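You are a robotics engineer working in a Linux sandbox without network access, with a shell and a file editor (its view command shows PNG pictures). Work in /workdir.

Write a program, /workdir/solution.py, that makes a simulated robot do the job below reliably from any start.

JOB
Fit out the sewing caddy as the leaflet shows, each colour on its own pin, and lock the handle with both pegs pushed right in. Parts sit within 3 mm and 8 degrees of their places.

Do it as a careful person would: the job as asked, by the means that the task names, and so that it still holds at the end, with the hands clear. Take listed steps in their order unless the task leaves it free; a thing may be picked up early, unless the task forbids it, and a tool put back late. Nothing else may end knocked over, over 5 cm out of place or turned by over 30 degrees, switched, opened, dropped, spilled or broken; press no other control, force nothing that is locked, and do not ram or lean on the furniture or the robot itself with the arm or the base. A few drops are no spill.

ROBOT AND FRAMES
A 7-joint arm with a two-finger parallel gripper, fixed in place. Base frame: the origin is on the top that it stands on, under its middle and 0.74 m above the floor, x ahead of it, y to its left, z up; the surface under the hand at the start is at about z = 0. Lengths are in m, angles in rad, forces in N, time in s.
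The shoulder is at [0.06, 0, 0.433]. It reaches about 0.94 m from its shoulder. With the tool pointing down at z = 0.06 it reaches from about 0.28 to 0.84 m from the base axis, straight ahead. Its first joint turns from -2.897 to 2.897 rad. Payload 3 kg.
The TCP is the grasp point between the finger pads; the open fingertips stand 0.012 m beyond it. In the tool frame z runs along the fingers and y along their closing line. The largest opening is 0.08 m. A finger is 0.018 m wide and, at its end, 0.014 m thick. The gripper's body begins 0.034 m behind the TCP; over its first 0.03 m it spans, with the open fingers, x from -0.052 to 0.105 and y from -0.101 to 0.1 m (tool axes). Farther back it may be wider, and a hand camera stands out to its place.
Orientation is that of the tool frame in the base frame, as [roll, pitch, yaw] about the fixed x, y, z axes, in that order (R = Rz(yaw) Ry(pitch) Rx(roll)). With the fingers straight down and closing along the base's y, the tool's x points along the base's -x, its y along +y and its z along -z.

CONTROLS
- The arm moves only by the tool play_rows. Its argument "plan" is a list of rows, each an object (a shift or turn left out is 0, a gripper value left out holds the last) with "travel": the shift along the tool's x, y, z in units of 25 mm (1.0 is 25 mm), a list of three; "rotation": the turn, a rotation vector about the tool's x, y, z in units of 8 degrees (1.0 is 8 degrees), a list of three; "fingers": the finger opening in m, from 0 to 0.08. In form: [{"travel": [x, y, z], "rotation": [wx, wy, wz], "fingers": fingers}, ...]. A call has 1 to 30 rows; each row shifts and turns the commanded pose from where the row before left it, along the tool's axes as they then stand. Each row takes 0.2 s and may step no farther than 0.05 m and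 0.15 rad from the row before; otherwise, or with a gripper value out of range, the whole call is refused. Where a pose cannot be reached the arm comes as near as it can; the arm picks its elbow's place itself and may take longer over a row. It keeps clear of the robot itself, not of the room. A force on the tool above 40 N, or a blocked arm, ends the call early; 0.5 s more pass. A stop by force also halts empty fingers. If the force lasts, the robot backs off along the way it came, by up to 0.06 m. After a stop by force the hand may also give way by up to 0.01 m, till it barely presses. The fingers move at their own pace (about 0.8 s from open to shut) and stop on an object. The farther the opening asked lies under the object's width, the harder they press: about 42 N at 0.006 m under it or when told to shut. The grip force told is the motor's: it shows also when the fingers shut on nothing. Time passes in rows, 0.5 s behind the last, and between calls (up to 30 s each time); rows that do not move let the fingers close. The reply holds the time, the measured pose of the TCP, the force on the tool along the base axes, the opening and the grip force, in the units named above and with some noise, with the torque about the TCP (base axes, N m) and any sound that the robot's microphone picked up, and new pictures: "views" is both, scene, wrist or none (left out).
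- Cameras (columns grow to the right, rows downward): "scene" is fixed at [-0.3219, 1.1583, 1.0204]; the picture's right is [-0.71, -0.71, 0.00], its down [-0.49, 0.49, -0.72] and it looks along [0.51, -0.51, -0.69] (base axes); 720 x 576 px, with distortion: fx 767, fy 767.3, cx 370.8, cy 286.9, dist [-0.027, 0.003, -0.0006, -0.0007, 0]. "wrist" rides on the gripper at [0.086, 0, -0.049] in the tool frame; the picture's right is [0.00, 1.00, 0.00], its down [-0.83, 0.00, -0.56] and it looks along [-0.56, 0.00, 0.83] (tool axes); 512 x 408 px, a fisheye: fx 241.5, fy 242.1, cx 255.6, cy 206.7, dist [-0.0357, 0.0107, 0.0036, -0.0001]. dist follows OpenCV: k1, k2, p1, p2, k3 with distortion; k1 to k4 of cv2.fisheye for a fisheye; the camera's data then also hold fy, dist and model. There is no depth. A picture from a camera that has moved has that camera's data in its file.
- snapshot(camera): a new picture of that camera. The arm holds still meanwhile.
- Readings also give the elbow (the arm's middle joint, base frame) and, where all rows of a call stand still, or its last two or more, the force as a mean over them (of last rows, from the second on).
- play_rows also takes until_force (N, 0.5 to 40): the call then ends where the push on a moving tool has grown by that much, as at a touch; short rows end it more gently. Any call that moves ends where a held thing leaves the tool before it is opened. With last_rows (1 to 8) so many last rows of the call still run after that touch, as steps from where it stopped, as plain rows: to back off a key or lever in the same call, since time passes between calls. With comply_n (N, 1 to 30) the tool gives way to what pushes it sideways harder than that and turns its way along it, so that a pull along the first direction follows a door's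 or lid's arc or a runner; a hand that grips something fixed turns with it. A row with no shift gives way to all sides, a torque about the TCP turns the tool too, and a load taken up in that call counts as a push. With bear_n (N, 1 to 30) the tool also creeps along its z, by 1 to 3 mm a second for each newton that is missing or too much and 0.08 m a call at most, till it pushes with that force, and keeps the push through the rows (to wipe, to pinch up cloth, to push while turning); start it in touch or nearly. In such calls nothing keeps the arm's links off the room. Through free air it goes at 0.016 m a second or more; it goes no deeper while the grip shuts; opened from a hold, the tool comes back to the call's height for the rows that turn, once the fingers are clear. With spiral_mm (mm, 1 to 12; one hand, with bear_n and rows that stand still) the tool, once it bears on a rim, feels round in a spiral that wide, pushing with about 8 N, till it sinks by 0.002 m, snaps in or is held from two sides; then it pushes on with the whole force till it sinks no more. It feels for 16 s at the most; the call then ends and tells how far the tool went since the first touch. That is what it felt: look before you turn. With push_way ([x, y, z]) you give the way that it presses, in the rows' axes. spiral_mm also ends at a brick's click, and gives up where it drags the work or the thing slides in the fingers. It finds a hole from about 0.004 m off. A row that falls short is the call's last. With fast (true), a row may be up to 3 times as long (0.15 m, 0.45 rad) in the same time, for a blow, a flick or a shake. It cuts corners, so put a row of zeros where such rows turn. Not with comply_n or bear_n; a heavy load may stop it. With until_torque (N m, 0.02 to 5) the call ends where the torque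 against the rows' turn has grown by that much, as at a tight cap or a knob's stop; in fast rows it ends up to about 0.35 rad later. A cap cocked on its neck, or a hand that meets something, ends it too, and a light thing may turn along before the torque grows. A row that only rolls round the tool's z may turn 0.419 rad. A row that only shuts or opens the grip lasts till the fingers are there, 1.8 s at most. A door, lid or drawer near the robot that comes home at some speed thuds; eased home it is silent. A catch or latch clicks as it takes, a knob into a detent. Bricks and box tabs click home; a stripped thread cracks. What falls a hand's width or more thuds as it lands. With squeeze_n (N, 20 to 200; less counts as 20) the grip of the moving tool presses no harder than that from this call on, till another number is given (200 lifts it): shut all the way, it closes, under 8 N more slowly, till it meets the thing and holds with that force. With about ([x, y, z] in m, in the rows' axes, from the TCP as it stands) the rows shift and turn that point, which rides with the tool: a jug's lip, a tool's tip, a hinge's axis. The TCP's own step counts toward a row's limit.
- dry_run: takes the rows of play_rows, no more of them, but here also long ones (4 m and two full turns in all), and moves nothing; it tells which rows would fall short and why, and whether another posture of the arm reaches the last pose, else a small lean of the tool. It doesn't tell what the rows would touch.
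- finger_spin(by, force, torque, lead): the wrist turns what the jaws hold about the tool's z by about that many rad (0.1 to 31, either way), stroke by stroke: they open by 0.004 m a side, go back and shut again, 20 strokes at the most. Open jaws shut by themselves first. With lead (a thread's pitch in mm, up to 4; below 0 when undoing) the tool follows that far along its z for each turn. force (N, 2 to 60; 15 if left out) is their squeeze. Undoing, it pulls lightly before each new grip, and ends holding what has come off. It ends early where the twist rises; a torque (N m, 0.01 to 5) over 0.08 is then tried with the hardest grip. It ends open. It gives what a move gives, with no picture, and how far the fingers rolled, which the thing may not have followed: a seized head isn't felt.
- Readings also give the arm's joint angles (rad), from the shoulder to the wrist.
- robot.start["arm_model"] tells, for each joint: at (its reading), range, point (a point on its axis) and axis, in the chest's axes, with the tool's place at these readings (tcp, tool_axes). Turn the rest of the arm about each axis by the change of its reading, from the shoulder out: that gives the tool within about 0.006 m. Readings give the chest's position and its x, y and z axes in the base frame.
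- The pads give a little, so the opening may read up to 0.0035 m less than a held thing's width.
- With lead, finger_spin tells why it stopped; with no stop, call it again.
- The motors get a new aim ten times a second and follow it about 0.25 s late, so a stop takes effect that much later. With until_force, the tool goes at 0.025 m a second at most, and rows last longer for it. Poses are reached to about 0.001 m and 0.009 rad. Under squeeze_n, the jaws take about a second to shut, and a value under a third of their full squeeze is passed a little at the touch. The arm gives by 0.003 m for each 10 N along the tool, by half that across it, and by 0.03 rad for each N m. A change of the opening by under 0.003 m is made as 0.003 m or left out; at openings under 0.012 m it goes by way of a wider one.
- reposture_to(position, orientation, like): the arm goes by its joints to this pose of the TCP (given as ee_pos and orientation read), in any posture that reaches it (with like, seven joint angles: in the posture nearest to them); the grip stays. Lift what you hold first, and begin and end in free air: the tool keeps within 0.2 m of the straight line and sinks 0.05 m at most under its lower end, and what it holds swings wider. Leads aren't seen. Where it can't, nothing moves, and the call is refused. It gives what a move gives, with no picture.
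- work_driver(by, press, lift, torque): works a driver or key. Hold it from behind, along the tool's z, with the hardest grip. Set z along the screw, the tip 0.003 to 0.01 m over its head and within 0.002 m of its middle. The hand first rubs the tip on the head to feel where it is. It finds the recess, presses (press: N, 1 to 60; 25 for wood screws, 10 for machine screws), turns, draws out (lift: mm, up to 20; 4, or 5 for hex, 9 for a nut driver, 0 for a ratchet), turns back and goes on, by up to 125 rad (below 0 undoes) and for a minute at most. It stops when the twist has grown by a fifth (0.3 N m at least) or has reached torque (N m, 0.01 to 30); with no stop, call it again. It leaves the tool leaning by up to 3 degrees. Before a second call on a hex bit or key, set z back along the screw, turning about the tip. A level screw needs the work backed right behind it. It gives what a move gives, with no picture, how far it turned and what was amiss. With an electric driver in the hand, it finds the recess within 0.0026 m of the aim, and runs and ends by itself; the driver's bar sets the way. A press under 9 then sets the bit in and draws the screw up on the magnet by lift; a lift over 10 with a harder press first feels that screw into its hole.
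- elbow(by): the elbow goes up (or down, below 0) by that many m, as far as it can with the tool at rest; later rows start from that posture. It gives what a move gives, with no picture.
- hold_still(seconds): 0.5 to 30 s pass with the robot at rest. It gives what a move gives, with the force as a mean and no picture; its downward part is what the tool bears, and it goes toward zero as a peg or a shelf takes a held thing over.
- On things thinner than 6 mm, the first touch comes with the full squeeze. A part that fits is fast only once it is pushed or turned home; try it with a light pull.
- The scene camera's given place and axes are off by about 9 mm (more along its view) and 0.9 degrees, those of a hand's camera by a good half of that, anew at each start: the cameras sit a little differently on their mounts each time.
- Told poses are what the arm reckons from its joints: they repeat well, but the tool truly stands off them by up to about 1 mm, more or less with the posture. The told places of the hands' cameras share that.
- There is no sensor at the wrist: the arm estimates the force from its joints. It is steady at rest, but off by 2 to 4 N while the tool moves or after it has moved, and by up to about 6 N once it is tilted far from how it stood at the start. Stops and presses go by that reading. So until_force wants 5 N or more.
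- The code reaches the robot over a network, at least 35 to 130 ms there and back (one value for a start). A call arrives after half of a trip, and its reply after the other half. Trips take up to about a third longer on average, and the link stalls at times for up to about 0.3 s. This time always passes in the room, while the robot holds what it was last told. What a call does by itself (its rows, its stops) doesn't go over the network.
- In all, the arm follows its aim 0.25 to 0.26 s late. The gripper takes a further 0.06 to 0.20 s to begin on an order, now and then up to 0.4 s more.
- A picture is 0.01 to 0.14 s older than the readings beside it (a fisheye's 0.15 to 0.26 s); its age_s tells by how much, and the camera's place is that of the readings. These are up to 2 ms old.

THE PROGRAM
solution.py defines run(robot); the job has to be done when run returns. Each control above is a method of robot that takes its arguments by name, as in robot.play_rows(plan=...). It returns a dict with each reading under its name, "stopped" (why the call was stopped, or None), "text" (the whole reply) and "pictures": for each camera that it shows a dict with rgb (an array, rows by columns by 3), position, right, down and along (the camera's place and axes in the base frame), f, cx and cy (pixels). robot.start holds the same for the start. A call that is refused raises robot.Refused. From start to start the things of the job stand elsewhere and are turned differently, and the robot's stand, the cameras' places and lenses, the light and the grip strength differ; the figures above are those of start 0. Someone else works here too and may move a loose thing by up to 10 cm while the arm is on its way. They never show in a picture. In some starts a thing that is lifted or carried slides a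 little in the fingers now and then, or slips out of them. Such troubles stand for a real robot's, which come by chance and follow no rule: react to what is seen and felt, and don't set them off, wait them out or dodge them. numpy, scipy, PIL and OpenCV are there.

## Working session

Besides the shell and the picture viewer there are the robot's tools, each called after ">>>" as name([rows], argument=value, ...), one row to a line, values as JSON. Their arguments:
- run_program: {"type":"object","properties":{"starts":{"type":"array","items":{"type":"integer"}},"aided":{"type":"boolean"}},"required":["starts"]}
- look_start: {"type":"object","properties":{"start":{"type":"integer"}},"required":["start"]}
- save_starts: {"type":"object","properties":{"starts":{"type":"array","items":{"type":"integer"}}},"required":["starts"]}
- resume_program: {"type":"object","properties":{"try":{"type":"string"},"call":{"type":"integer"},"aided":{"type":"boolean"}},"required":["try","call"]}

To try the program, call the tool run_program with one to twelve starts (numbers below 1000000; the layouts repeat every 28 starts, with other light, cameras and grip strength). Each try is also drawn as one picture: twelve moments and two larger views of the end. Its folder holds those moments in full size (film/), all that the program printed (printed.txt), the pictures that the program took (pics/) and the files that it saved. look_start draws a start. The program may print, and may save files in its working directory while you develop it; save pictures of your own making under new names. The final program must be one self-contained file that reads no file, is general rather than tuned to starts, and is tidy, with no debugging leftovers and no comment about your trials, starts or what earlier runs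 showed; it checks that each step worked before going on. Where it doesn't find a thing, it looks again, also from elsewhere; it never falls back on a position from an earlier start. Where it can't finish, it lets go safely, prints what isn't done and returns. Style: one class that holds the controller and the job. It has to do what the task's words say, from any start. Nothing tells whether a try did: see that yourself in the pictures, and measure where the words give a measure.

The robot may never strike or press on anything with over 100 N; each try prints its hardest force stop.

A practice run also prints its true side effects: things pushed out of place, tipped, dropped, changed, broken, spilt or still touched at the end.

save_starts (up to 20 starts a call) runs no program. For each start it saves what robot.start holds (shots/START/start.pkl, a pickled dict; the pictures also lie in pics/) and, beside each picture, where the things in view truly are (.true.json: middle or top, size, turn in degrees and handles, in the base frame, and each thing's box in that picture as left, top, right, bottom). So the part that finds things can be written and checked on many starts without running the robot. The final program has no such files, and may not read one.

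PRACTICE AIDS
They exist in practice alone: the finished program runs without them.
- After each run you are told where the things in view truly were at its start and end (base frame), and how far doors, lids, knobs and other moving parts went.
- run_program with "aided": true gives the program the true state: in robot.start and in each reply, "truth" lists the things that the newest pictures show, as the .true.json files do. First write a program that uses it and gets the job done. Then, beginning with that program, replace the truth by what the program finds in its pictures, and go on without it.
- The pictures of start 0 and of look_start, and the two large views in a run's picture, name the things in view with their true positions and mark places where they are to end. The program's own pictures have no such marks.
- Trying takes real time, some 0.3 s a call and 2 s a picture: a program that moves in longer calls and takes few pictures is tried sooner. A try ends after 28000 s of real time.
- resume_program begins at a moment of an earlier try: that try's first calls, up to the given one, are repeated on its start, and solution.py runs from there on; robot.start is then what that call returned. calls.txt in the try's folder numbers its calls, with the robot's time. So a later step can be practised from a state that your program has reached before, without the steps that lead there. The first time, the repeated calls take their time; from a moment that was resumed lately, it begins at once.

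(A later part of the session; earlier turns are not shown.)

View /workdir/pics/m0.png

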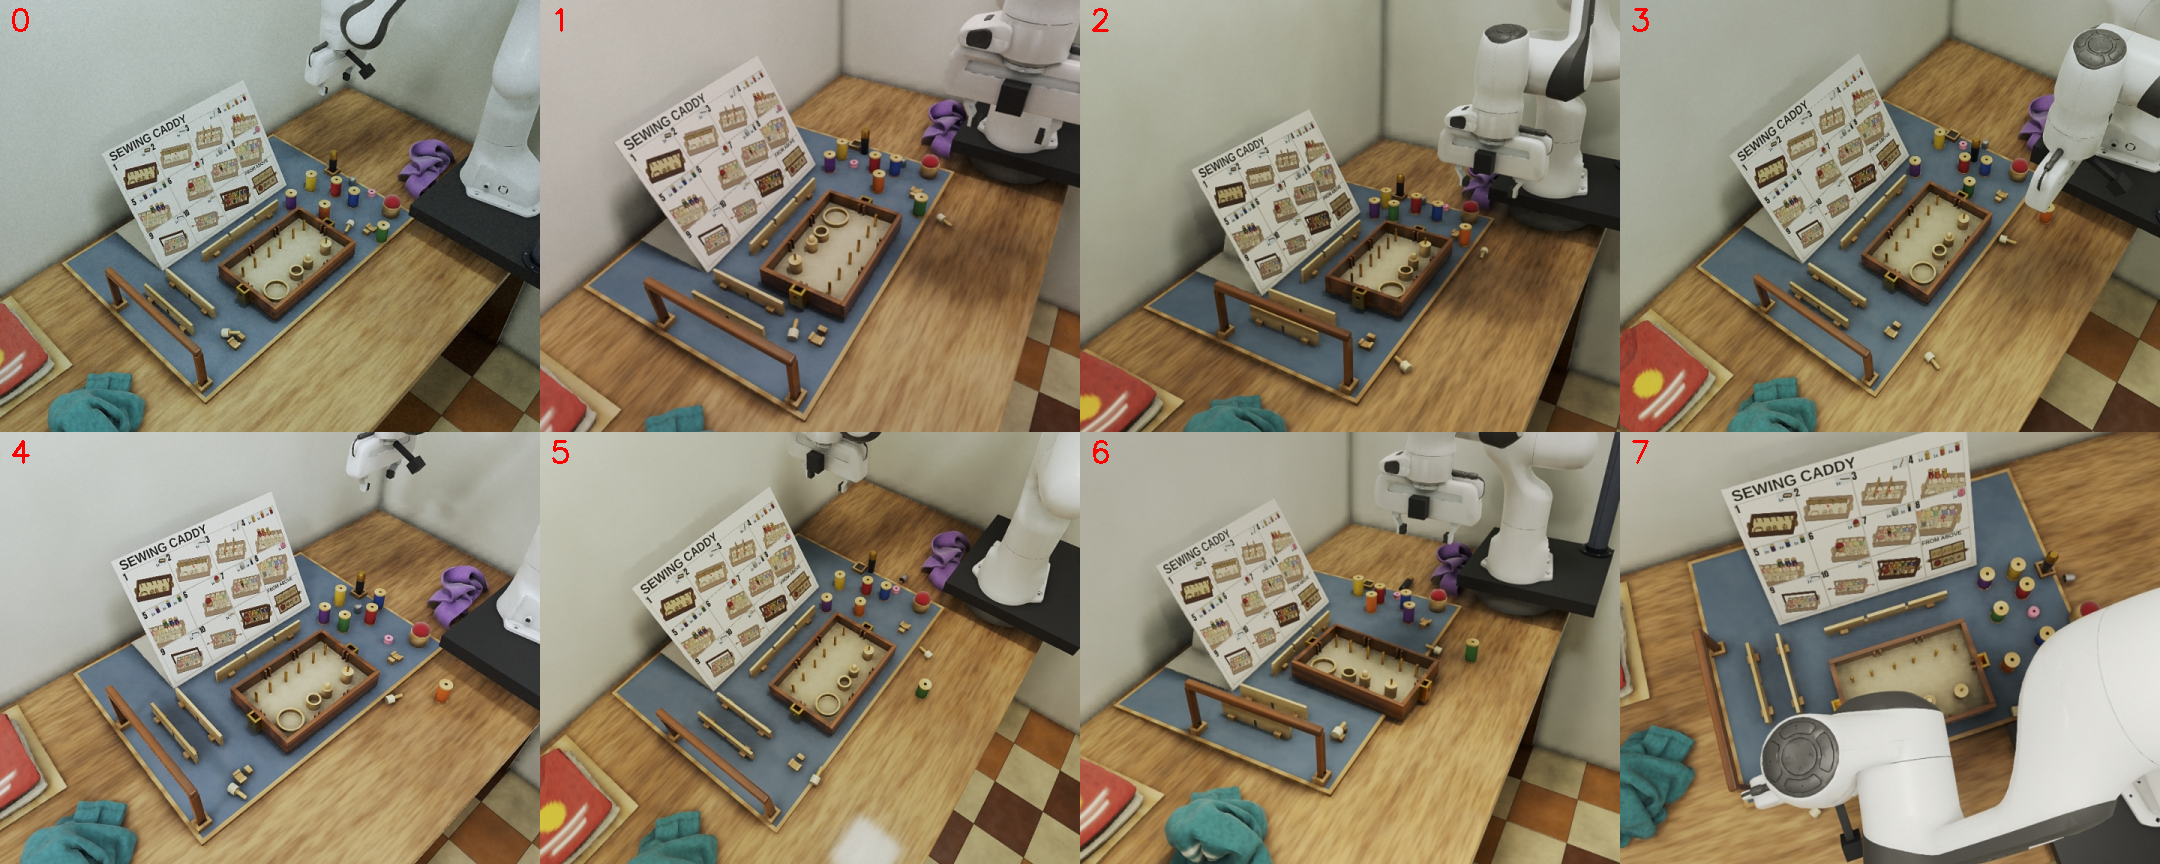

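View /workdir/pics/m1.png

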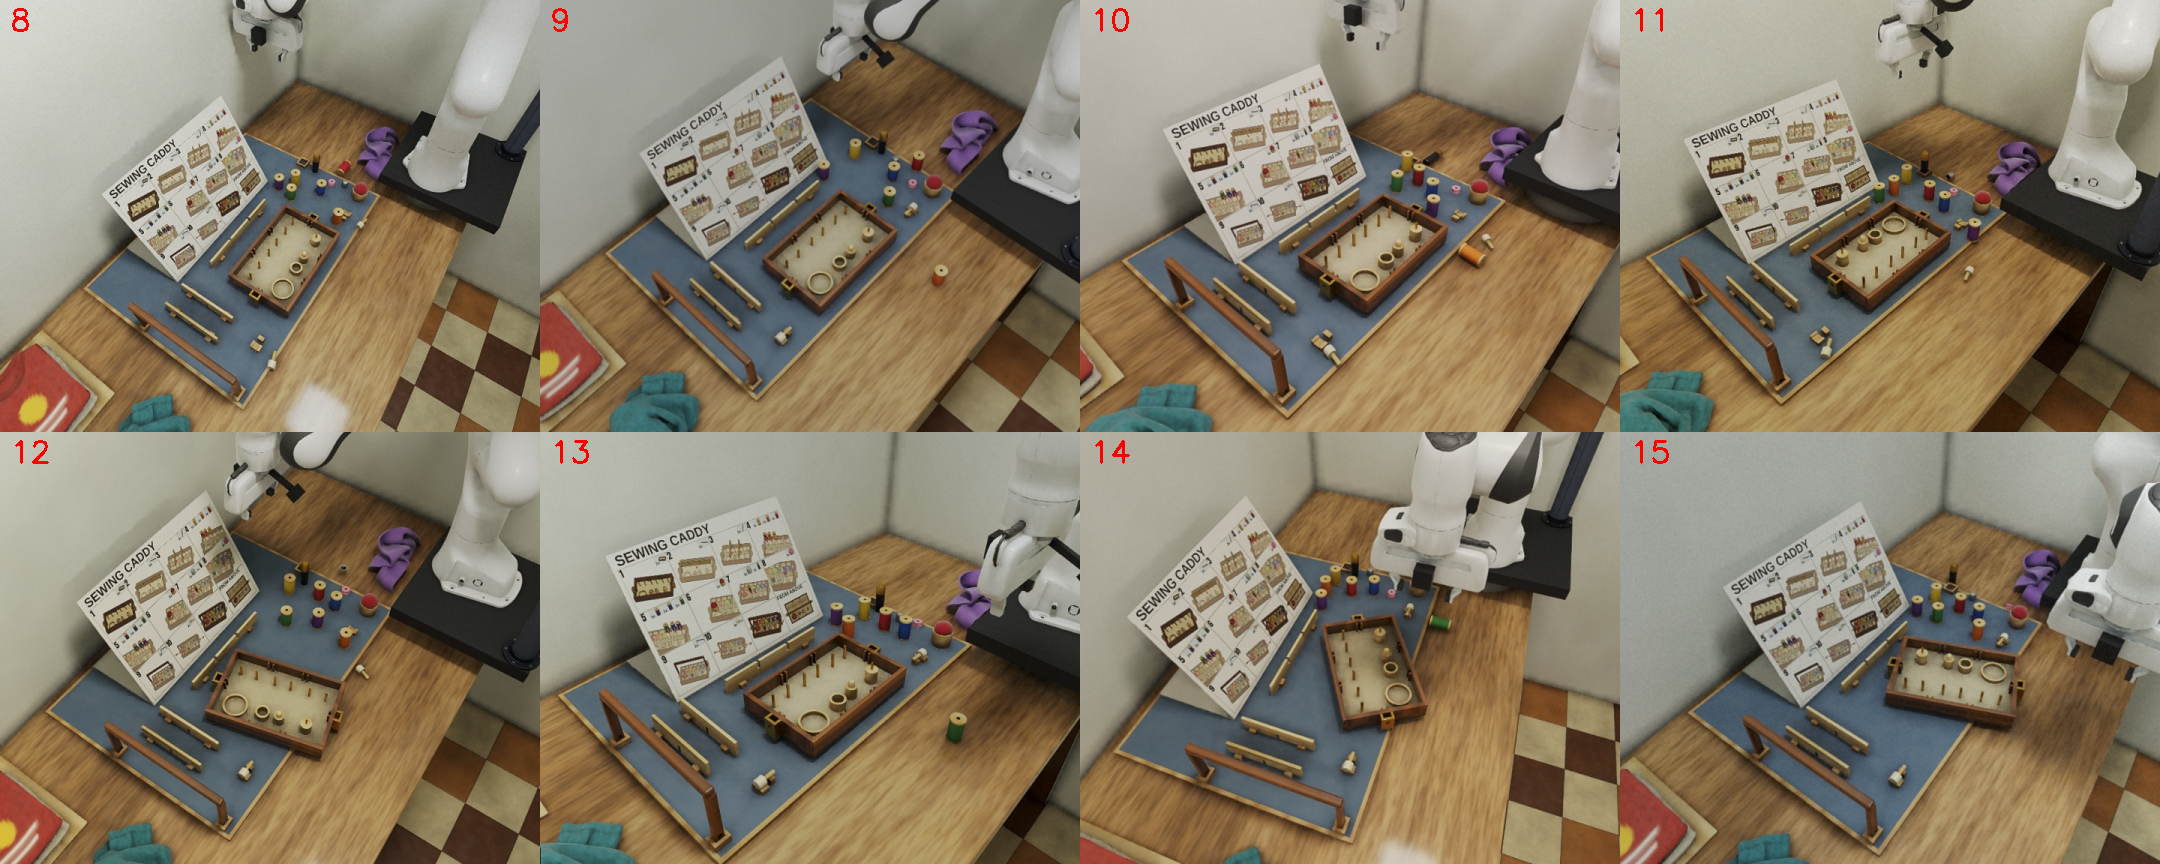

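View /workdir/pics/m2.png

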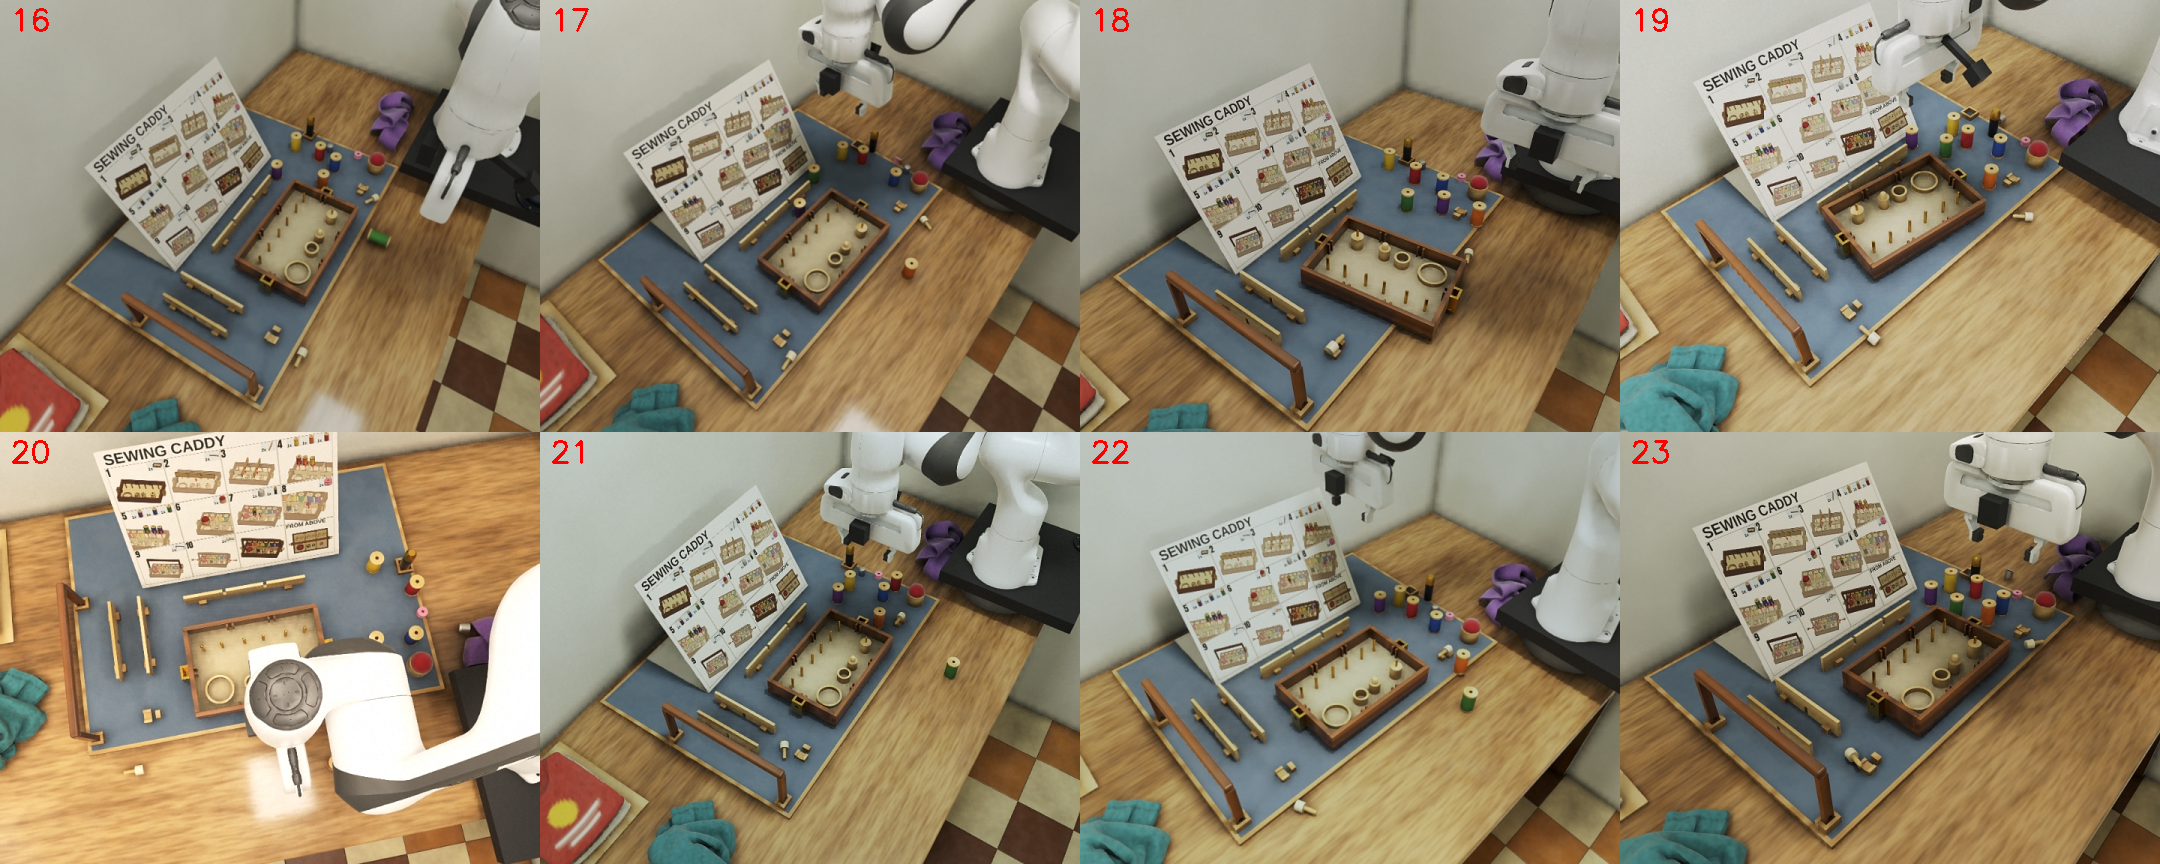

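```bash
cd /workdir; cat > survey2.py <<'E'
import json,pickle,numpy as np
for s in range(28):
    t=json.load(open(f'shots/{s}/pics/000_scene.true.json'))['things']
    w=json.load(open(f'shots/{s}/pics/000_wrist.true.json'))['things']
    print('==',s, [x['name'] for x in w]==[x['name'] for x in t], set(k for x in t for k in x)-{'name','centre','size','yaw','tilt','foot_top_z','box'})
    print('  '+'; '.join('%s %.3f %.3f %.3f%s'%(x['name'].split()[0],*x['centre'],(' T%d Y%d'%(x['tilt'],x['yaw']) if x['tilt'] else '')) for x in t if not any(k in x['name'] for k in ['caddy','divider','handle','peg'])))
E
python3 survey2.py
```

```text
== 0 True set()
  red 0.363 0.225 0.035; orange 0.325 0.317 0.035; yellow 0.427 0.252 0.035; green 0.174 0.278 0.035; blue 0.303 0.227 0.035; purple 0.414 0.344 0.035; wound 0.293 0.160 0.015; pincushion 0.213 0.185 0.038; needle 0.428 0.160 0.046; steel 0.358 0.160 0.021
== 1 True set()
  red 0.238 -0.288 0.035; orange 0.304 -0.247 0.035; yellow 0.225 -0.388 0.035; green 0.337 -0.130 0.035; blue 0.225 -0.238 0.035; purple 0.290 -0.388 0.035; wound 0.241 -0.344 0.015; pincushion 0.185 -0.163 0.038; needle 0.176 -0.346 0.046; steel 0.181 -0.235 0.021
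== 2 True set()
  red 0.203 -0.305 0.035; orange 0.291 -0.134 0.035; yellow 0.215 -0.389 0.035; green 0.269 -0.338 0.035; blue 0.215 -0.239 0.035; purple 0.280 -0.389 0.035; wound 0.150 -0.244 0.015; pincushion 0.175 -0.164 0.038; needle 0.150 -0.379 0.046; steel 0.150 -0.309 0.021
== 3 True set()
  red 0.338 0.248 0.035; orange 0.093 0.266 0.026; yellow 0.439 0.210 0.035; green 0.285 0.312 0.035; blue 0.288 0.225 0.035; purple 0.433 0.332 0.035; wound 0.385 0.175 0.015; pincushion 0.213 0.185 0.038; needle 0.336 0.199 0.046; steel 0.337 0.141 0.021
== 4 True set()
  red 0.337 0.220 0.035; orange 0.075 0.283 0.026; yellow 0.438 0.225 0.035; green 0.363 0.290 0.035; blue 0.361 0.161 0.035; purple 0.416 0.305 0.035; wound 0.262 0.238 0.015; pincushion 0.213 0.185 0.038; needle 0.428 0.160 0.046; steel 0.384 0.213 0.021
== 5 True set()
  red 0.225 -0.313 0.035; orange 0.301 -0.287 0.035; yellow 0.253 -0.386 0.035; green 0.414 -0.032 0.026; blue 0.212 -0.262 0.035; purple 0.342 -0.366 0.035; wound 0.170 -0.249 0.015; pincushion 0.185 -0.163 0.038; needle 0.145 -0.349 0.046; steel 0.113 -0.254 0.010 T92 Y86
== 6 True set()
  red 0.225 -0.313 0.035; orange 0.275 -0.313 0.035; yellow 0.211 -0.383 0.035; green 0.354 -0.017 0.026; blue 0.225 -0.238 0.035; purple 0.279 -0.206 0.035; wound 0.179 -0.281 0.015; pincushion 0.185 -0.163 0.038; needle 0.100 -0.286 0.011 T90 Y95; steel 0.179 -0.326 0.021
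== 7 True set()
  red 0.394 0.074 0.035; orange 0.261 0.157 0.035; yellow 0.438 0.075 0.035; green 0.363 0.140 0.035; blue 0.288 0.075 0.035; purple 0.438 0.140 0.035; wound 0.348 0.068 0.015; pincushion 0.307 -0.024 0.034 T21 Y-50; needle 0.428 0.010 0.046; steel 0.395 -0.033 0.010 T92 Y-9
== 8 True set()
  red 0.107 -0.256 0.015 T90 Y89; orange 0.307 -0.176 0.035; yellow 0.247 -0.356 0.035; green 0.304 -0.335 0.035; blue 0.239 -0.269 0.035; purple 0.290 -0.388 0.035; wound 0.184 -0.259 0.015; pincushion 0.185 -0.163 0.038; needle 0.165 -0.330 0.046; steel 0.169 -0.220 0.021
== 9 True set()
  red 0.290 0.147 0.035; orange 0.051 0.383 0.026; yellow 0.438 0.225 0.035; green 0.273 0.290 0.035; blue 0.315 0.219 0.035; purple 0.450 0.335 0.035; wound 0.263 0.201 0.015; pincushion 0.213 0.185 0.038; needle 0.394 0.165 0.046; steel 0.342 0.172 0.021
== 10 True set()
  red 0.225 -0.313 0.035; orange 0.365 -0.073 0.015 T90 Y175; yellow 0.194 -0.372 0.035; green 0.282 -0.338 0.035; blue 0.252 -0.254 0.035; purple 0.308 -0.215 0.035; wound 0.190 -0.222 0.015; pincushion 0.185 -0.163 0.038; needle 0.097 -0.351 0.011 T90 Y89; steel 0.237 -0.366 0.021
== 11 True set()
  red 0.343 0.241 0.035; orange 0.427 0.288 0.035; yellow 0.438 0.225 0.035; green 0.432 0.339 0.035; blue 0.284 0.252 0.035; purple 0.166 0.289 0.035; wound 0.310 0.176 0.015; pincushion 0.213 0.185 0.038; needle 0.428 0.160 0.046; steel 0.365 0.116 0.010 T92 Y9
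== 12 True set()
  red 0.341 0.219 0.035; orange 0.210 0.314 0.035; yellow 0.418 0.242 0.035; green 0.366 0.337 0.035; blue 0.288 0.225 0.035; purple 0.297 0.298 0.035; wound 0.293 0.160 0.015; pincushion 0.213 0.185 0.038; needle 0.401 0.195 0.046; steel 0.336 0.099 0.012 T180 Y-170
== 13 True set()
  red 0.345 0.226 0.035; orange 0.385 0.312 0.035; yellow 0.410 0.223 0.035; green 0.045 0.409 0.026; blue 0.291 0.223 0.035; purple 0.440 0.290 0.035; wound 0.297 0.159 0.015; pincushion 0.217 0.183 0.038; needle 0.403 0.172 0.046; steel 0.339 0.173 0.021
== 14 True set()
  red 0.253 -0.324 0.035; orange 0.274 -0.390 0.035; yellow 0.225 -0.381 0.035; green 0.282 -0.071 0.014 T90 Y180; blue 0.229 -0.268 0.035; purple 0.328 -0.380 0.035; wound 0.220 -0.220 0.015; pincushion 0.185 -0.156 0.038; needle 0.176 -0.342 0.046; steel 0.160 -0.301 0.021
== 15 True set()
  red 0.225 -0.313 0.035; orange 0.290 -0.225 0.035; yellow 0.225 -0.388 0.035; green 0.293 -0.341 0.035; blue 0.234 -0.254 0.035; purple 0.302 -0.399 0.035; wound 0.132 -0.210 0.011 T35 Y-14; pincushion 0.185 -0.163 0.038; needle 0.124 -0.393 0.037; steel 0.160 -0.308 0.021
== 16 True set()
  red 0.363 0.225 0.035; orange 0.310 0.313 0.035; yellow 0.438 0.225 0.035; green 0.117 0.392 0.014 T90 Y93; blue 0.309 0.242 0.035; purple 0.430 0.344 0.035; wound 0.273 0.163 0.015; pincushion 0.213 0.185 0.038; needle 0.428 0.160 0.046; steel 0.352 0.182 0.021
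== 17 True set()
  red 0.202 -0.335 0.035; orange 0.421 -0.045 0.026; yellow 0.225 -0.388 0.035; green 0.343 -0.393 0.035; blue 0.215 -0.221 0.035; purple 0.455 -0.346 0.035; wound 0.132 -0.261 0.011 T35 Y164; pincushion 0.185 -0.163 0.038; needle 0.145 -0.339 0.046; steel 0.153 -0.218 0.021
== 18 True set()
  red 0.225 -0.313 0.035; orange 0.277 -0.119 0.035; yellow 0.210 -0.401 0.035; green 0.329 -0.271 0.035; blue 0.225 -0.238 0.035; purple 0.287 -0.201 0.035; wound 0.143 -0.225 0.015; pincushion 0.185 -0.163 0.038; needle 0.160 -0.378 0.046; steel 0.159 -0.331 0.021
== 19 True set()
  red 0.359 0.252 0.035; orange 0.240 0.316 0.035; yellow 0.412 0.241 0.035; green 0.372 0.310 0.035; blue 0.288 0.225 0.035; purple 0.448 0.343 0.035; wound 0.267 0.149 0.015; pincushion 0.213 0.185 0.038; needle 0.341 0.179 0.046; steel 0.362 0.117 0.010 T92 Y-180
== 20 True set()
  red 0.157 -0.324 0.035; orange 0.390 -0.007 0.026; yellow 0.225 -0.388 0.035; green 0.355 -0.074 0.026; blue 0.185 -0.221 0.035; purple 0.264 -0.225 0.035; wound 0.148 -0.271 0.015; pincushion 0.185 -0.163 0.038; needle 0.160 -0.378 0.046; steel 0.071 -0.224 0.010 T92 Y74
== 21 True set()
  red 0.180 -0.232 0.035; orange 0.322 -0.207 0.035; yellow 0.244 -0.336 0.035; green 0.363 0.011 0.026; blue 0.235 -0.240 0.035; purple 0.302 -0.338 0.035; wound 0.162 -0.292 0.015; pincushion 0.194 -0.165 0.038; needle 0.170 -0.381 0.046; steel 0.178 -0.335 0.021
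== 22 True set()
  red 0.225 -0.313 0.035; orange 0.283 -0.113 0.035; yellow 0.216 -0.365 0.035; green 0.351 -0.039 0.026; blue 0.225 -0.238 0.035; purple 0.271 -0.381 0.035; wound 0.160 -0.243 0.015; pincushion 0.185 -0.163 0.038; needle 0.143 -0.330 0.046; steel 0.173 -0.281 0.021
== 23 True set()
  red 0.225 -0.313 0.035; orange 0.290 -0.238 0.035; yellow 0.240 -0.374 0.035; green 0.315 -0.302 0.035; blue 0.239 -0.235 0.035; purple 0.312 -0.374 0.035; wound 0.160 -0.243 0.015; pincushion 0.185 -0.163 0.038; needle 0.179 -0.348 0.046; steel 0.095 -0.306 0.012 T158 Y-64
== 24 True set()
  red 0.384 0.235 0.035; orange 0.302 0.285 0.035; yellow 0.441 0.205 0.035; green 0.363 0.290 0.035; blue 0.260 0.100 0.014 T90 Y-3; purple 0.429 0.292 0.035; wound 0.289 0.183 0.015; pincushion 0.213 0.185 0.038; needle 0.428 0.160 0.046; steel 0.374 0.160 0.021
== 25 True set()
  red 0.241 -0.292 0.035; orange 0.368 -0.293 0.035; yellow 0.245 -0.391 0.035; green 0.388 -0.050 0.026; blue 0.254 -0.240 0.035; purple 0.290 -0.388 0.035; wound 0.144 -0.271 0.015; pincushion 0.185 -0.163 0.038; needle 0.094 -0.359 0.011 T90 Y91; steel 0.160 -0.308 0.021
== 26 True set()
  red 0.205 -0.302 0.035; orange 0.350 -0.093 0.026; yellow 0.225 -0.388 0.035; green 0.313 -0.239 0.035; blue 0.226 -0.218 0.035; purple 0.276 -0.385 0.035; wound 0.160 -0.243 0.015; pincushion 0.185 -0.163 0.038; needle 0.093 -0.393 0.011 T90 Y88; steel 0.121 -0.294 0.010 T92 Y-87
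== 27 True set()
  red 0.237 -0.343 0.035; orange 0.296 -0.119 0.035; yellow 0.190 -0.401 0.035; green 0.319 -0.345 0.035; blue 0.225 -0.238 0.035; purple 0.274 -0.248 0.035; wound 0.160 -0.243 0.015; pincushion 0.185 -0.163 0.038; needle 0.093 -0.329 0.011 T90 Y-90; steel 0.178 -0.313 0.021
```

```bash
cd /workdir; python3 -c "
import cv2
i=cv2.imread('shots/7/pics/000_scene.png')[0:280,230:640]
cv2.imwrite('pics/a.png',cv2.resize(i,None,fx=4,fy=4,interpolation=cv2.INTER_CUBIC))
"
```

```text
(no output)
```

View /workdir/pics/a.png

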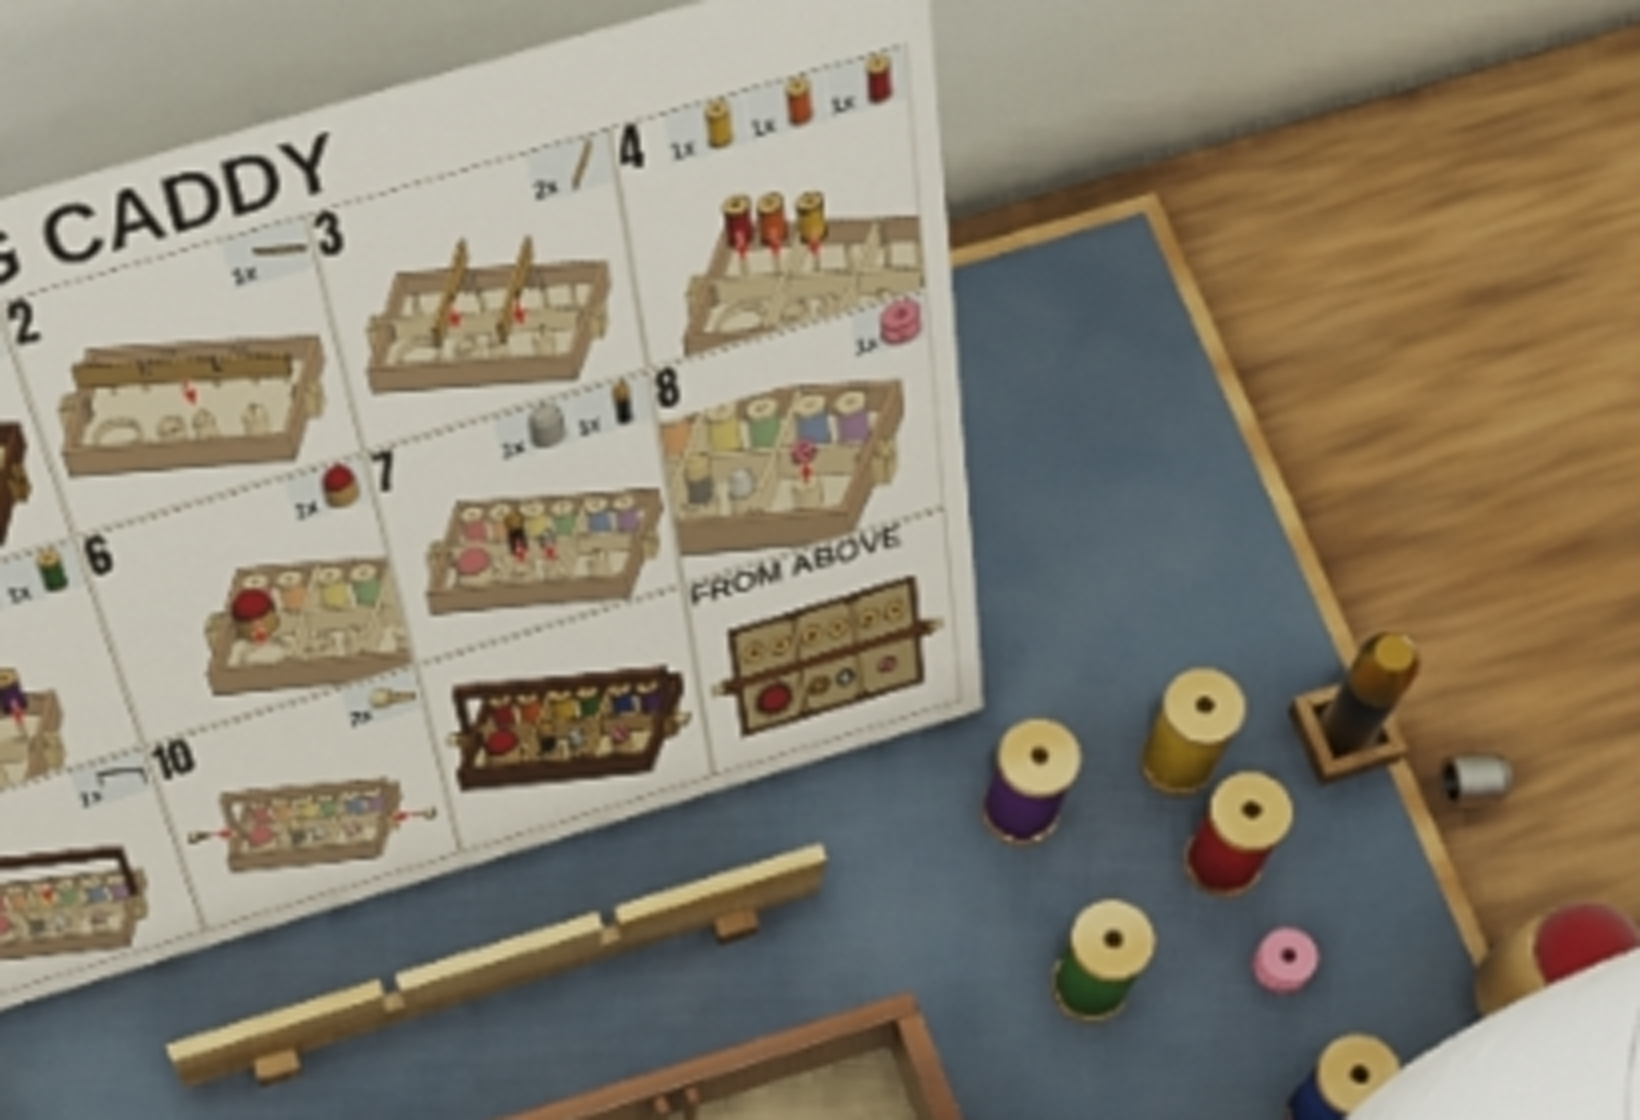

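```bash
cd /workdir; cat > s3.py <<'E'
import pickle,numpy as np
from scipy.spatial.transform import Rotation as Ro
np.set_printoptions(precision=4,suppress=True,linewidth=200)
for s in range(0,32,2):
    d=pickle.load(open(f'shots/{s}/start.pkl','rb'))
    R=Ro.from_euler('xyz',d['orientation']).as_matrix();p=np.array(d['ee_pos'])
    w=d['pictures']['wrist']
    print(s,R.T@(w['position']-p),R.T@w['along'],R.T@w['right'],w['f'],w['fy'],w['cx'],w['cy'],w['dist'],w['rgb'].shape,d['chest position'],d['orientation'],d['joint angles'])
E
python3 s3.py; python3 - <<'E'
import cv2,numpy as np
ims=[cv2.putText(cv2.imread(f'/workdir/shots/{s}/pics/000_wrist.png'),str(s),(10,30),0,1,(0,0,255),2) for s in [1,3,5,7,8,10,13,16,17,19,20,22]]
cv2.imwrite('/workdir/pics/a.png',np.vstack([np.hstack(ims[i:i+4]) for i in (0,4,8)]))
E
```

```text
0 [ 0.086  -0.0003 -0.0478] [-0.5624  0.0005  0.8268] [-0.0015  1.     -0.0017] 241.5 242.1 255.6 206.7 [-0.0357  0.0107  0.0036 -0.0001] (408, 512, 3) [0.0001, -0.0001, 0.433] [-3.142, 0.0, 3.141] [0.276, -0.091, 0.056, 2.655, 0.009, 0.576, 0.323]
2 [ 0.0867 -0.0004 -0.0479] [-0.5638 -0.0003  0.8259] [-0.0008  1.     -0.0003] 241.5 242.1 255.6 206.7 [-0.0357  0.0107  0.0036 -0.0001] (408, 512, 3) [-0.0001, 0.0001, 0.4329] [3.141, 0.0, -3.142] [0.278, -0.106, -0.365, 2.634, -0.066, 0.606, -0.03]
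4 [ 0.0861  0.0005 -0.0479] [-0.5625  0.0004  0.8268] [ 0.0005  1.     -0.0002] 241.5 242.1 255.6 206.7 [-0.0357  0.0107  0.0036 -0.0001] (408, 512, 3) [-0.0001, -0.0002, 0.4329] [-3.142, 0.0, -3.142] [0.215, -0.188, 0.035, 2.646, 0.01, 0.684, 0.241]
6 [ 0.0863  0.0002 -0.0476] [-0.5631 -0.0006  0.8264] [-0.003   1.0001 -0.0011] 241.5 242.1 255.6 206.7 [-0.0357  0.0107  0.0036 -0.0001] (408, 512, 3) [-0.0, 0.0001, 0.4329] [3.135, -0.002, 3.135] [0.059, -0.255, -0.321, 2.571, -0.099, 0.819, -0.178]
8 [ 0.0862 -0.0002 -0.0481] [-0.5616  0.0028  0.8274] [ 0.0022  1.     -0.0019] 241.5 242.1 255.6 206.7 [-0.0357  0.0107  0.0036 -0.0001] (408, 512, 3) [-0.0001, -0.0, 0.4328] [-3.141, 0.0, -3.142] [-1.431, 0.068, 0.0, 2.224, 0.0, 0.85, -1.431]
10 [ 0.0864 -0.0003 -0.0478] [-0.5628  0.0002  0.8266] [0.0011 1.     0.0004] 241.5 242.1 255.6 206.7 [-0.0357  0.0107  0.0036 -0.0001] (408, 512, 3) [0.0002, 0.0001, 0.4329] [3.142, 0.0, 3.14] [-1.213, 0.021, -0.01, 2.3, 0.0, 0.82, -1.222]
12 [ 0.086   0.0008 -0.0476] [-0.563  -0.0006  0.8264] [-0.0015  1.     -0.0002] 241.5 242.1 255.6 206.7 [-0.0357  0.0107  0.0036 -0.0001] (408, 512, 3) [-0.0, -0.0, 0.433] [-3.141, 0.0, -3.141] [0.625, 0.031, 0.009, 2.325, 0.0, 0.785, 0.635]
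14 [ 0.0861  0.0005 -0.048 ] [-0.562  -0.0009  0.8272] [0.0004 1.     0.0013] 241.5 242.1 255.6 206.7 [-0.0357  0.0107  0.0036 -0.0001] (408, 512, 3) [0.0, 0.0002, 0.4331] [3.141, 0.0, -3.14] [0.744, -0.187, -1.014, 2.621, -0.269, 0.637, -0.047]
16 [ 0.0863 -0.0004 -0.0478] [-0.5605 -0.0007  0.8282] [0.0004 1.     0.0011] 241.5 242.1 255.6 206.7 [-0.0357  0.0107  0.0036 -0.0001] (408, 512, 3) [0.0002, -0.0, 0.4331] [3.141, 0.0, 3.141] [1.508, -0.023, 0.103, 2.278, 0.003, 0.887, 1.609]
18 [ 0.0853 -0.0002 -0.0476] [-0.563  -0.0012  0.8265] [-0.0011  1.      0.0009] 241.5 242.1 255.6 206.7 [-0.0357  0.0107  0.0036 -0.0001] (408, 512, 3) [0.0001, 0.0002, 0.433] [3.141, -0.002, -3.141] [0.04, -0.209, 0.04, 2.601, 0.012, 0.752, 0.07]
20 [ 0.0863  0.0004 -0.0477] [-0.5624 -0.001   0.8269] [-0.0009  1.      0.0005] 241.5 242.1 255.6 206.7 [-0.0357  0.0107  0.0036 -0.0001] (408, 512, 3) [-0.0001, -0.0001, 0.433] [3.14, 0.0, 3.141] [0.74, -0.161, -0.953, 2.628, -0.225, 0.62, -0.023]
22 [ 0.0854 -0.0002 -0.048 ] [-0.5626 -0.0005  0.8267] [0.0006 1.     0.001 ] 241.5 242.1 255.6 206.7 [-0.0357  0.0107  0.0036 -0.0001] (408, 512, 3) [-0.0002, -0.0003, 0.433] [-3.141, 0.0, 3.141] [-0.897, -0.002, -0.021, 2.386, 0.0, 0.757, -0.918]
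24 [ 0.0858 -0.0005 -0.0482] [-0.5628  0.0017  0.8267] [ 0.0024  1.     -0.0006] 241.5 242.1 255.6 206.7 [-0.0357  0.0107  0.0036 -0.0001] (408, 512, 3) [-0.0001, 0.0, 0.4329] [3.141, 0.0, 3.136] [0.621, -0.113, 0.054, 2.393, 0.009, 0.862, 0.672]
26 [ 0.0867  0.0008 -0.0476] [-0.562   0.0009  0.8271] [0.0022 1.     0.0005] 241.5 242.1 255.6 206.7 [-0.0357  0.0107  0.0036 -0.0001] (408, 512, 3) [0.0, -0.0, 0.433] [3.141, 0.0, -3.142] [-0.415, -0.091, -0.031, 2.667, -0.005, 0.564, -0.442]
28 [ 0.0852 -0.0001 -0.0478] [-0.563   0.0005  0.8265] [-0.0013  1.     -0.0015] 241.5 242.1 255.6 206.7 [-0.0357  0.0107  0.0036 -0.0001] (408, 512, 3) [0.0001, 0.0, 0.4329] [-3.141, 0.0, 3.14] [0.724, -0.138, 0.033, 2.567, 0.007, 0.712, 0.752]
30 [ 0.0857 -0.0007 -0.048 ] [-0.5635  0.0006  0.8261] [0.0015 1.     0.0003] 241.5 242.1 255.6 206.7 [-0.0357  0.0107  0.0036 -0.0001] (408, 512, 3) [0.0, -0.0001, 0.4329] [-3.141, 0.0, 3.14] [-0.791, 0.072, 0.703, 2.471, -0.08, 0.616, -0.023]
```

View /workdir/pics/a.png

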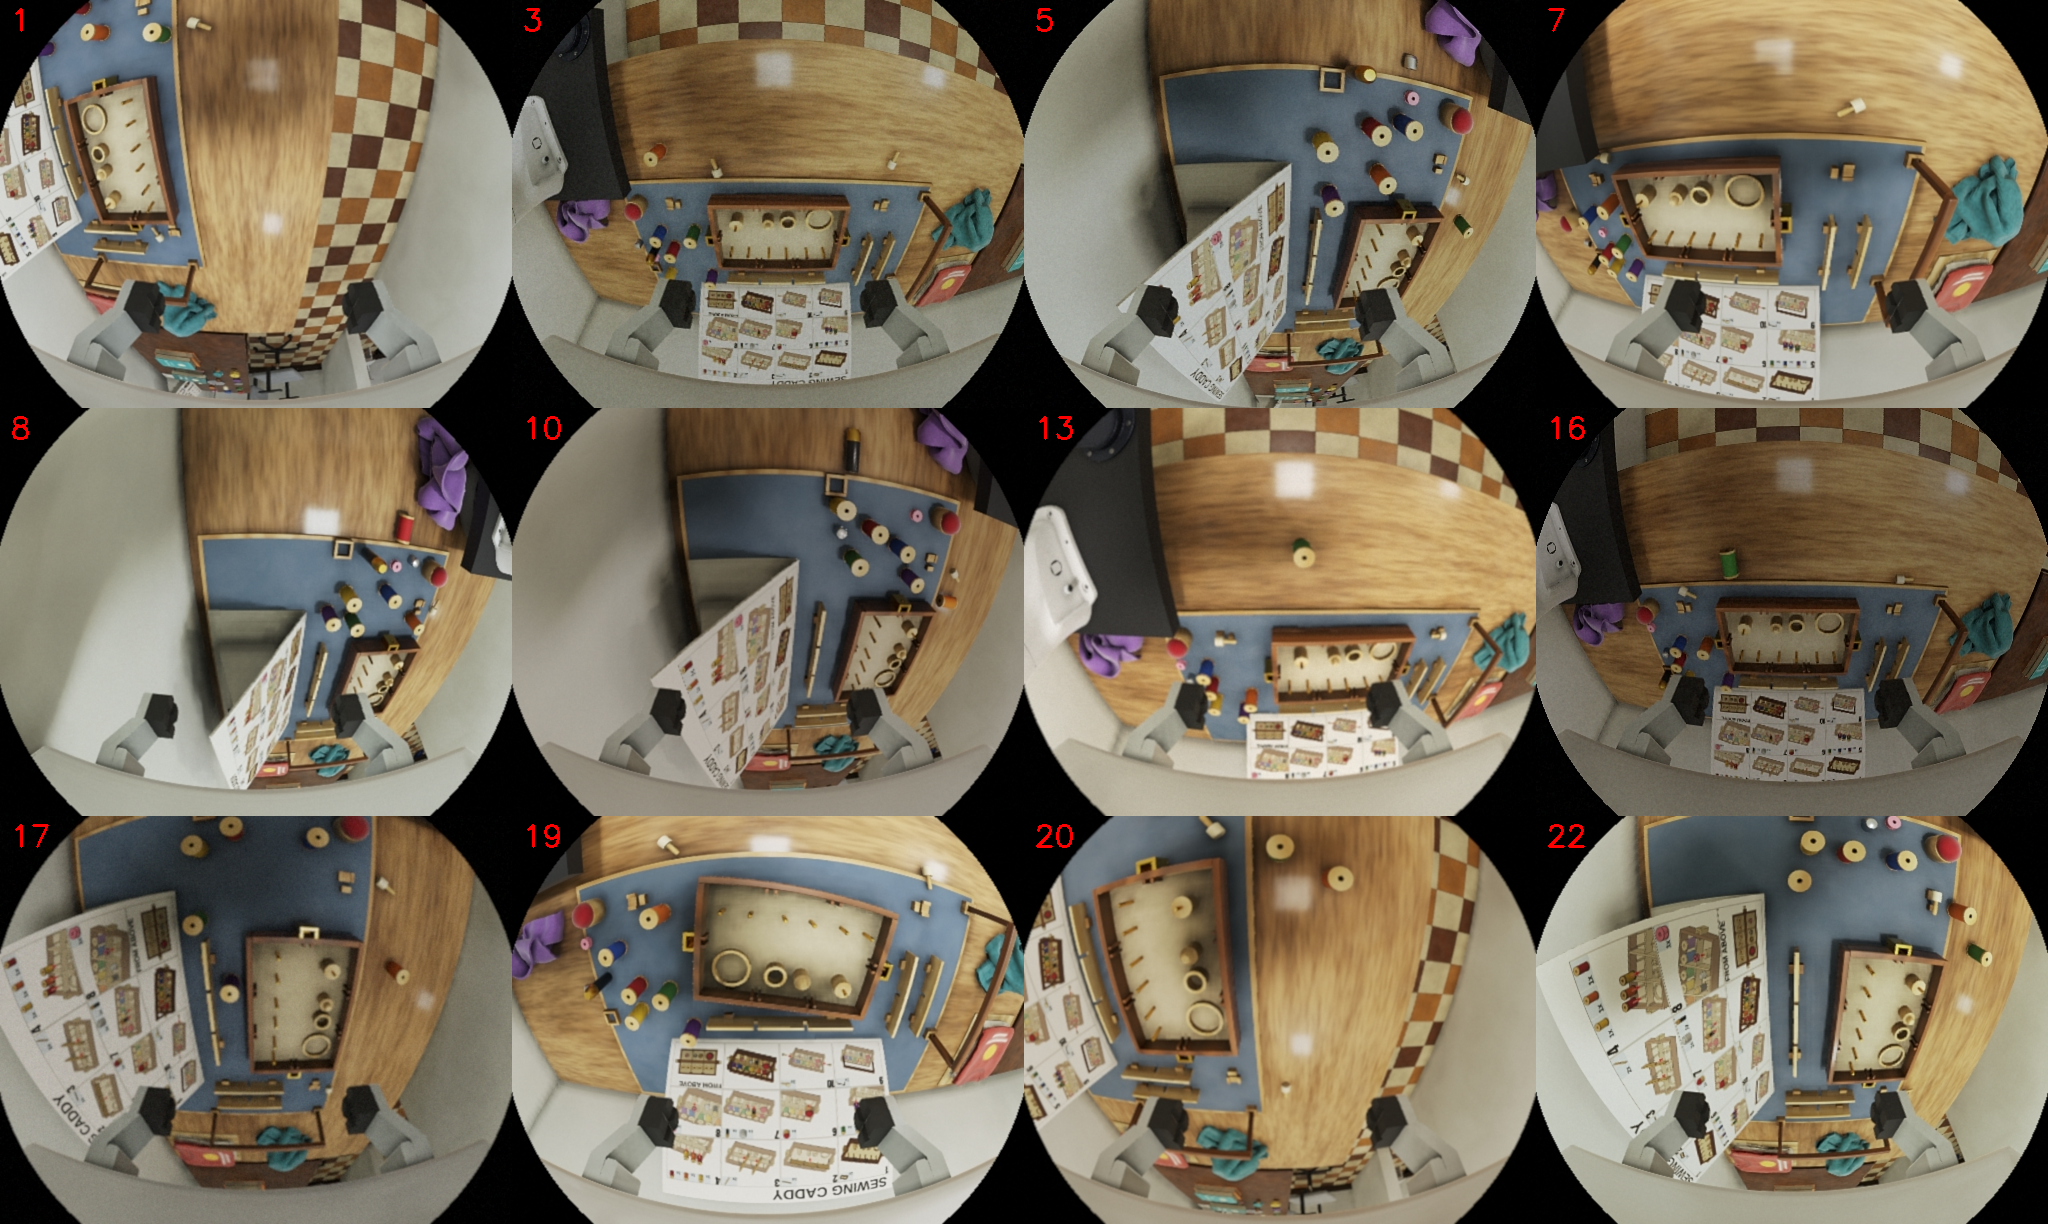

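```bash
mkdir -p /workdir/dev; cd /workdir; cat > dev/exbase.py <<'E'
import numpy as np, pickle, time, os
from scipy.spatial.transform import Rotation as Ro
np.set_printoptions(precision=4,suppress=True,linewidth=200)
def TT(R,p):
    T=np.eye(4);T[:3,:3]=R;T[:3,3]=p;return T
def down(yaw,tilt=0,roll=0):
    # yaw: direction (deg) of the tool's x (camera side) in the base
    return (Ro.from_euler('z',yaw,degrees=True)*Ro.from_euler('x',180,degrees=True)*Ro.from_euler('y',tilt,degrees=True)*Ro.from_euler('x',roll,degrees=True)).as_matrix()
class X:
    def __init__(s,robot):
        s.r=robot;s.last=robot.start;s.log=[]
    def T(s):
        return TT(Ro.from_euler('xyz',s.last['orientation']).as_matrix(),s.last['ee_pos'])
    def rows(s,A,B,step=0.04,rs=0.13):
        d=B[:3,3]-A[:3,3];w=Ro.from_matrix(A[:3,:3].T@B[:3,:3]).as_rotvec()
        n=max(1,int(np.ceil(max(np.linalg.norm(d)/step,np.linalg.norm(w)/rs))))
        out=[]
        for i in range(n):
            R=A[:3,:3]@Ro.from_rotvec(w*i/n).as_matrix()
            out.append({'travel':list(R.T@d/n/0.025),'rotation':list(w/n/np.radians(8))})
        return out
    def go(s,p,R=None,step=0.04,show=True,**k):
        A=s.T()
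        if R is None:R=A[:3,:3]
        B=TT(R,p)
        rows=s.rows(A,B,step)
        while rows:
            s.last=s.r.play_rows(plan=rows[:30],**k);rows=rows[30:]
            if s.last['stopped']:break
        C=s.T()
        if show:print('go',np.array(p),'err mm',(C[:3,3]-B[:3,3])*1e3,'deg',np.degrees(Ro.from_matrix(C[:3,:3]@B[:3,:3].T).as_rotvec()),'q',s.last['joint angles'],'F',s.last['wrist_force'],s.last['stopped'],'t',s.last['time'])
        return s.last
    def grip(s,w,**k):
        s.last=s.r.play_rows(plan=[{'fingers':w}],**k);print('grip',w,s.last['width'],s.last['gripper_force'],s.last['wrist_force'])
    def snap(s,cam='wrist',tag=''):
        r=s.r.snapshot(camera=cam)
        d=dict(s.last);d.update(r);d['tag']=tag;s.log.append(d)
        return r
    def save(s):
        pickle.dump(s.log,open('log.pkl','wb'))
E
cat dev/exbase.py > solution.py; cat >> solution.py <<'E'
def run(robot):
    x=X(robot)
    print(os.getcwd(), os.cpu_count())
    print(robot.start.get('truth'))
    try:
        x.go([0.36,0.25,0.30],down(180));r=x.snap();print(r.keys(),r['text']);print(x.last['text'])
        for p,yaw,tilt in [((0.33,0.3,0.2),180,0),((0.33,0.5,0.25),180,0),((0.30,0.5,0.25),180,-30),((0.28,0.5,0.13),180,0),((0.28,0.42,0.12),180,0),((0.28,0.58,0.12),180,0),
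                           ((0.28,0.58,0.12),225,0),((0.28,0.6,0.12),270,0),((0.28,0.5,0.12),270,0),((0.28,0.4,0.12),270,0),((0.28,0.36,0.12),270,0),((0.28,0.5,0.16),270,-30),
                           ((0.28,0.72,0.18),270,0),((0.25,0.72,0.18),180,0),((0.35,0.72,0.18),180,0),((0.38,0.5,0.25),180,20),((0.38,0.42,0.2),180,20),((0.36,0.22,0.15),180,0),((0.30,0.18,0.15),180,0),((0.30,0.2,0.15),135,0),((0.28,0.4,0.15),135,0)]:
            x.go(p,down(yaw,tilt));x.snap()
        x.snap('scene')
    finally:
        x.save()
E
```

```text
(no output)
```

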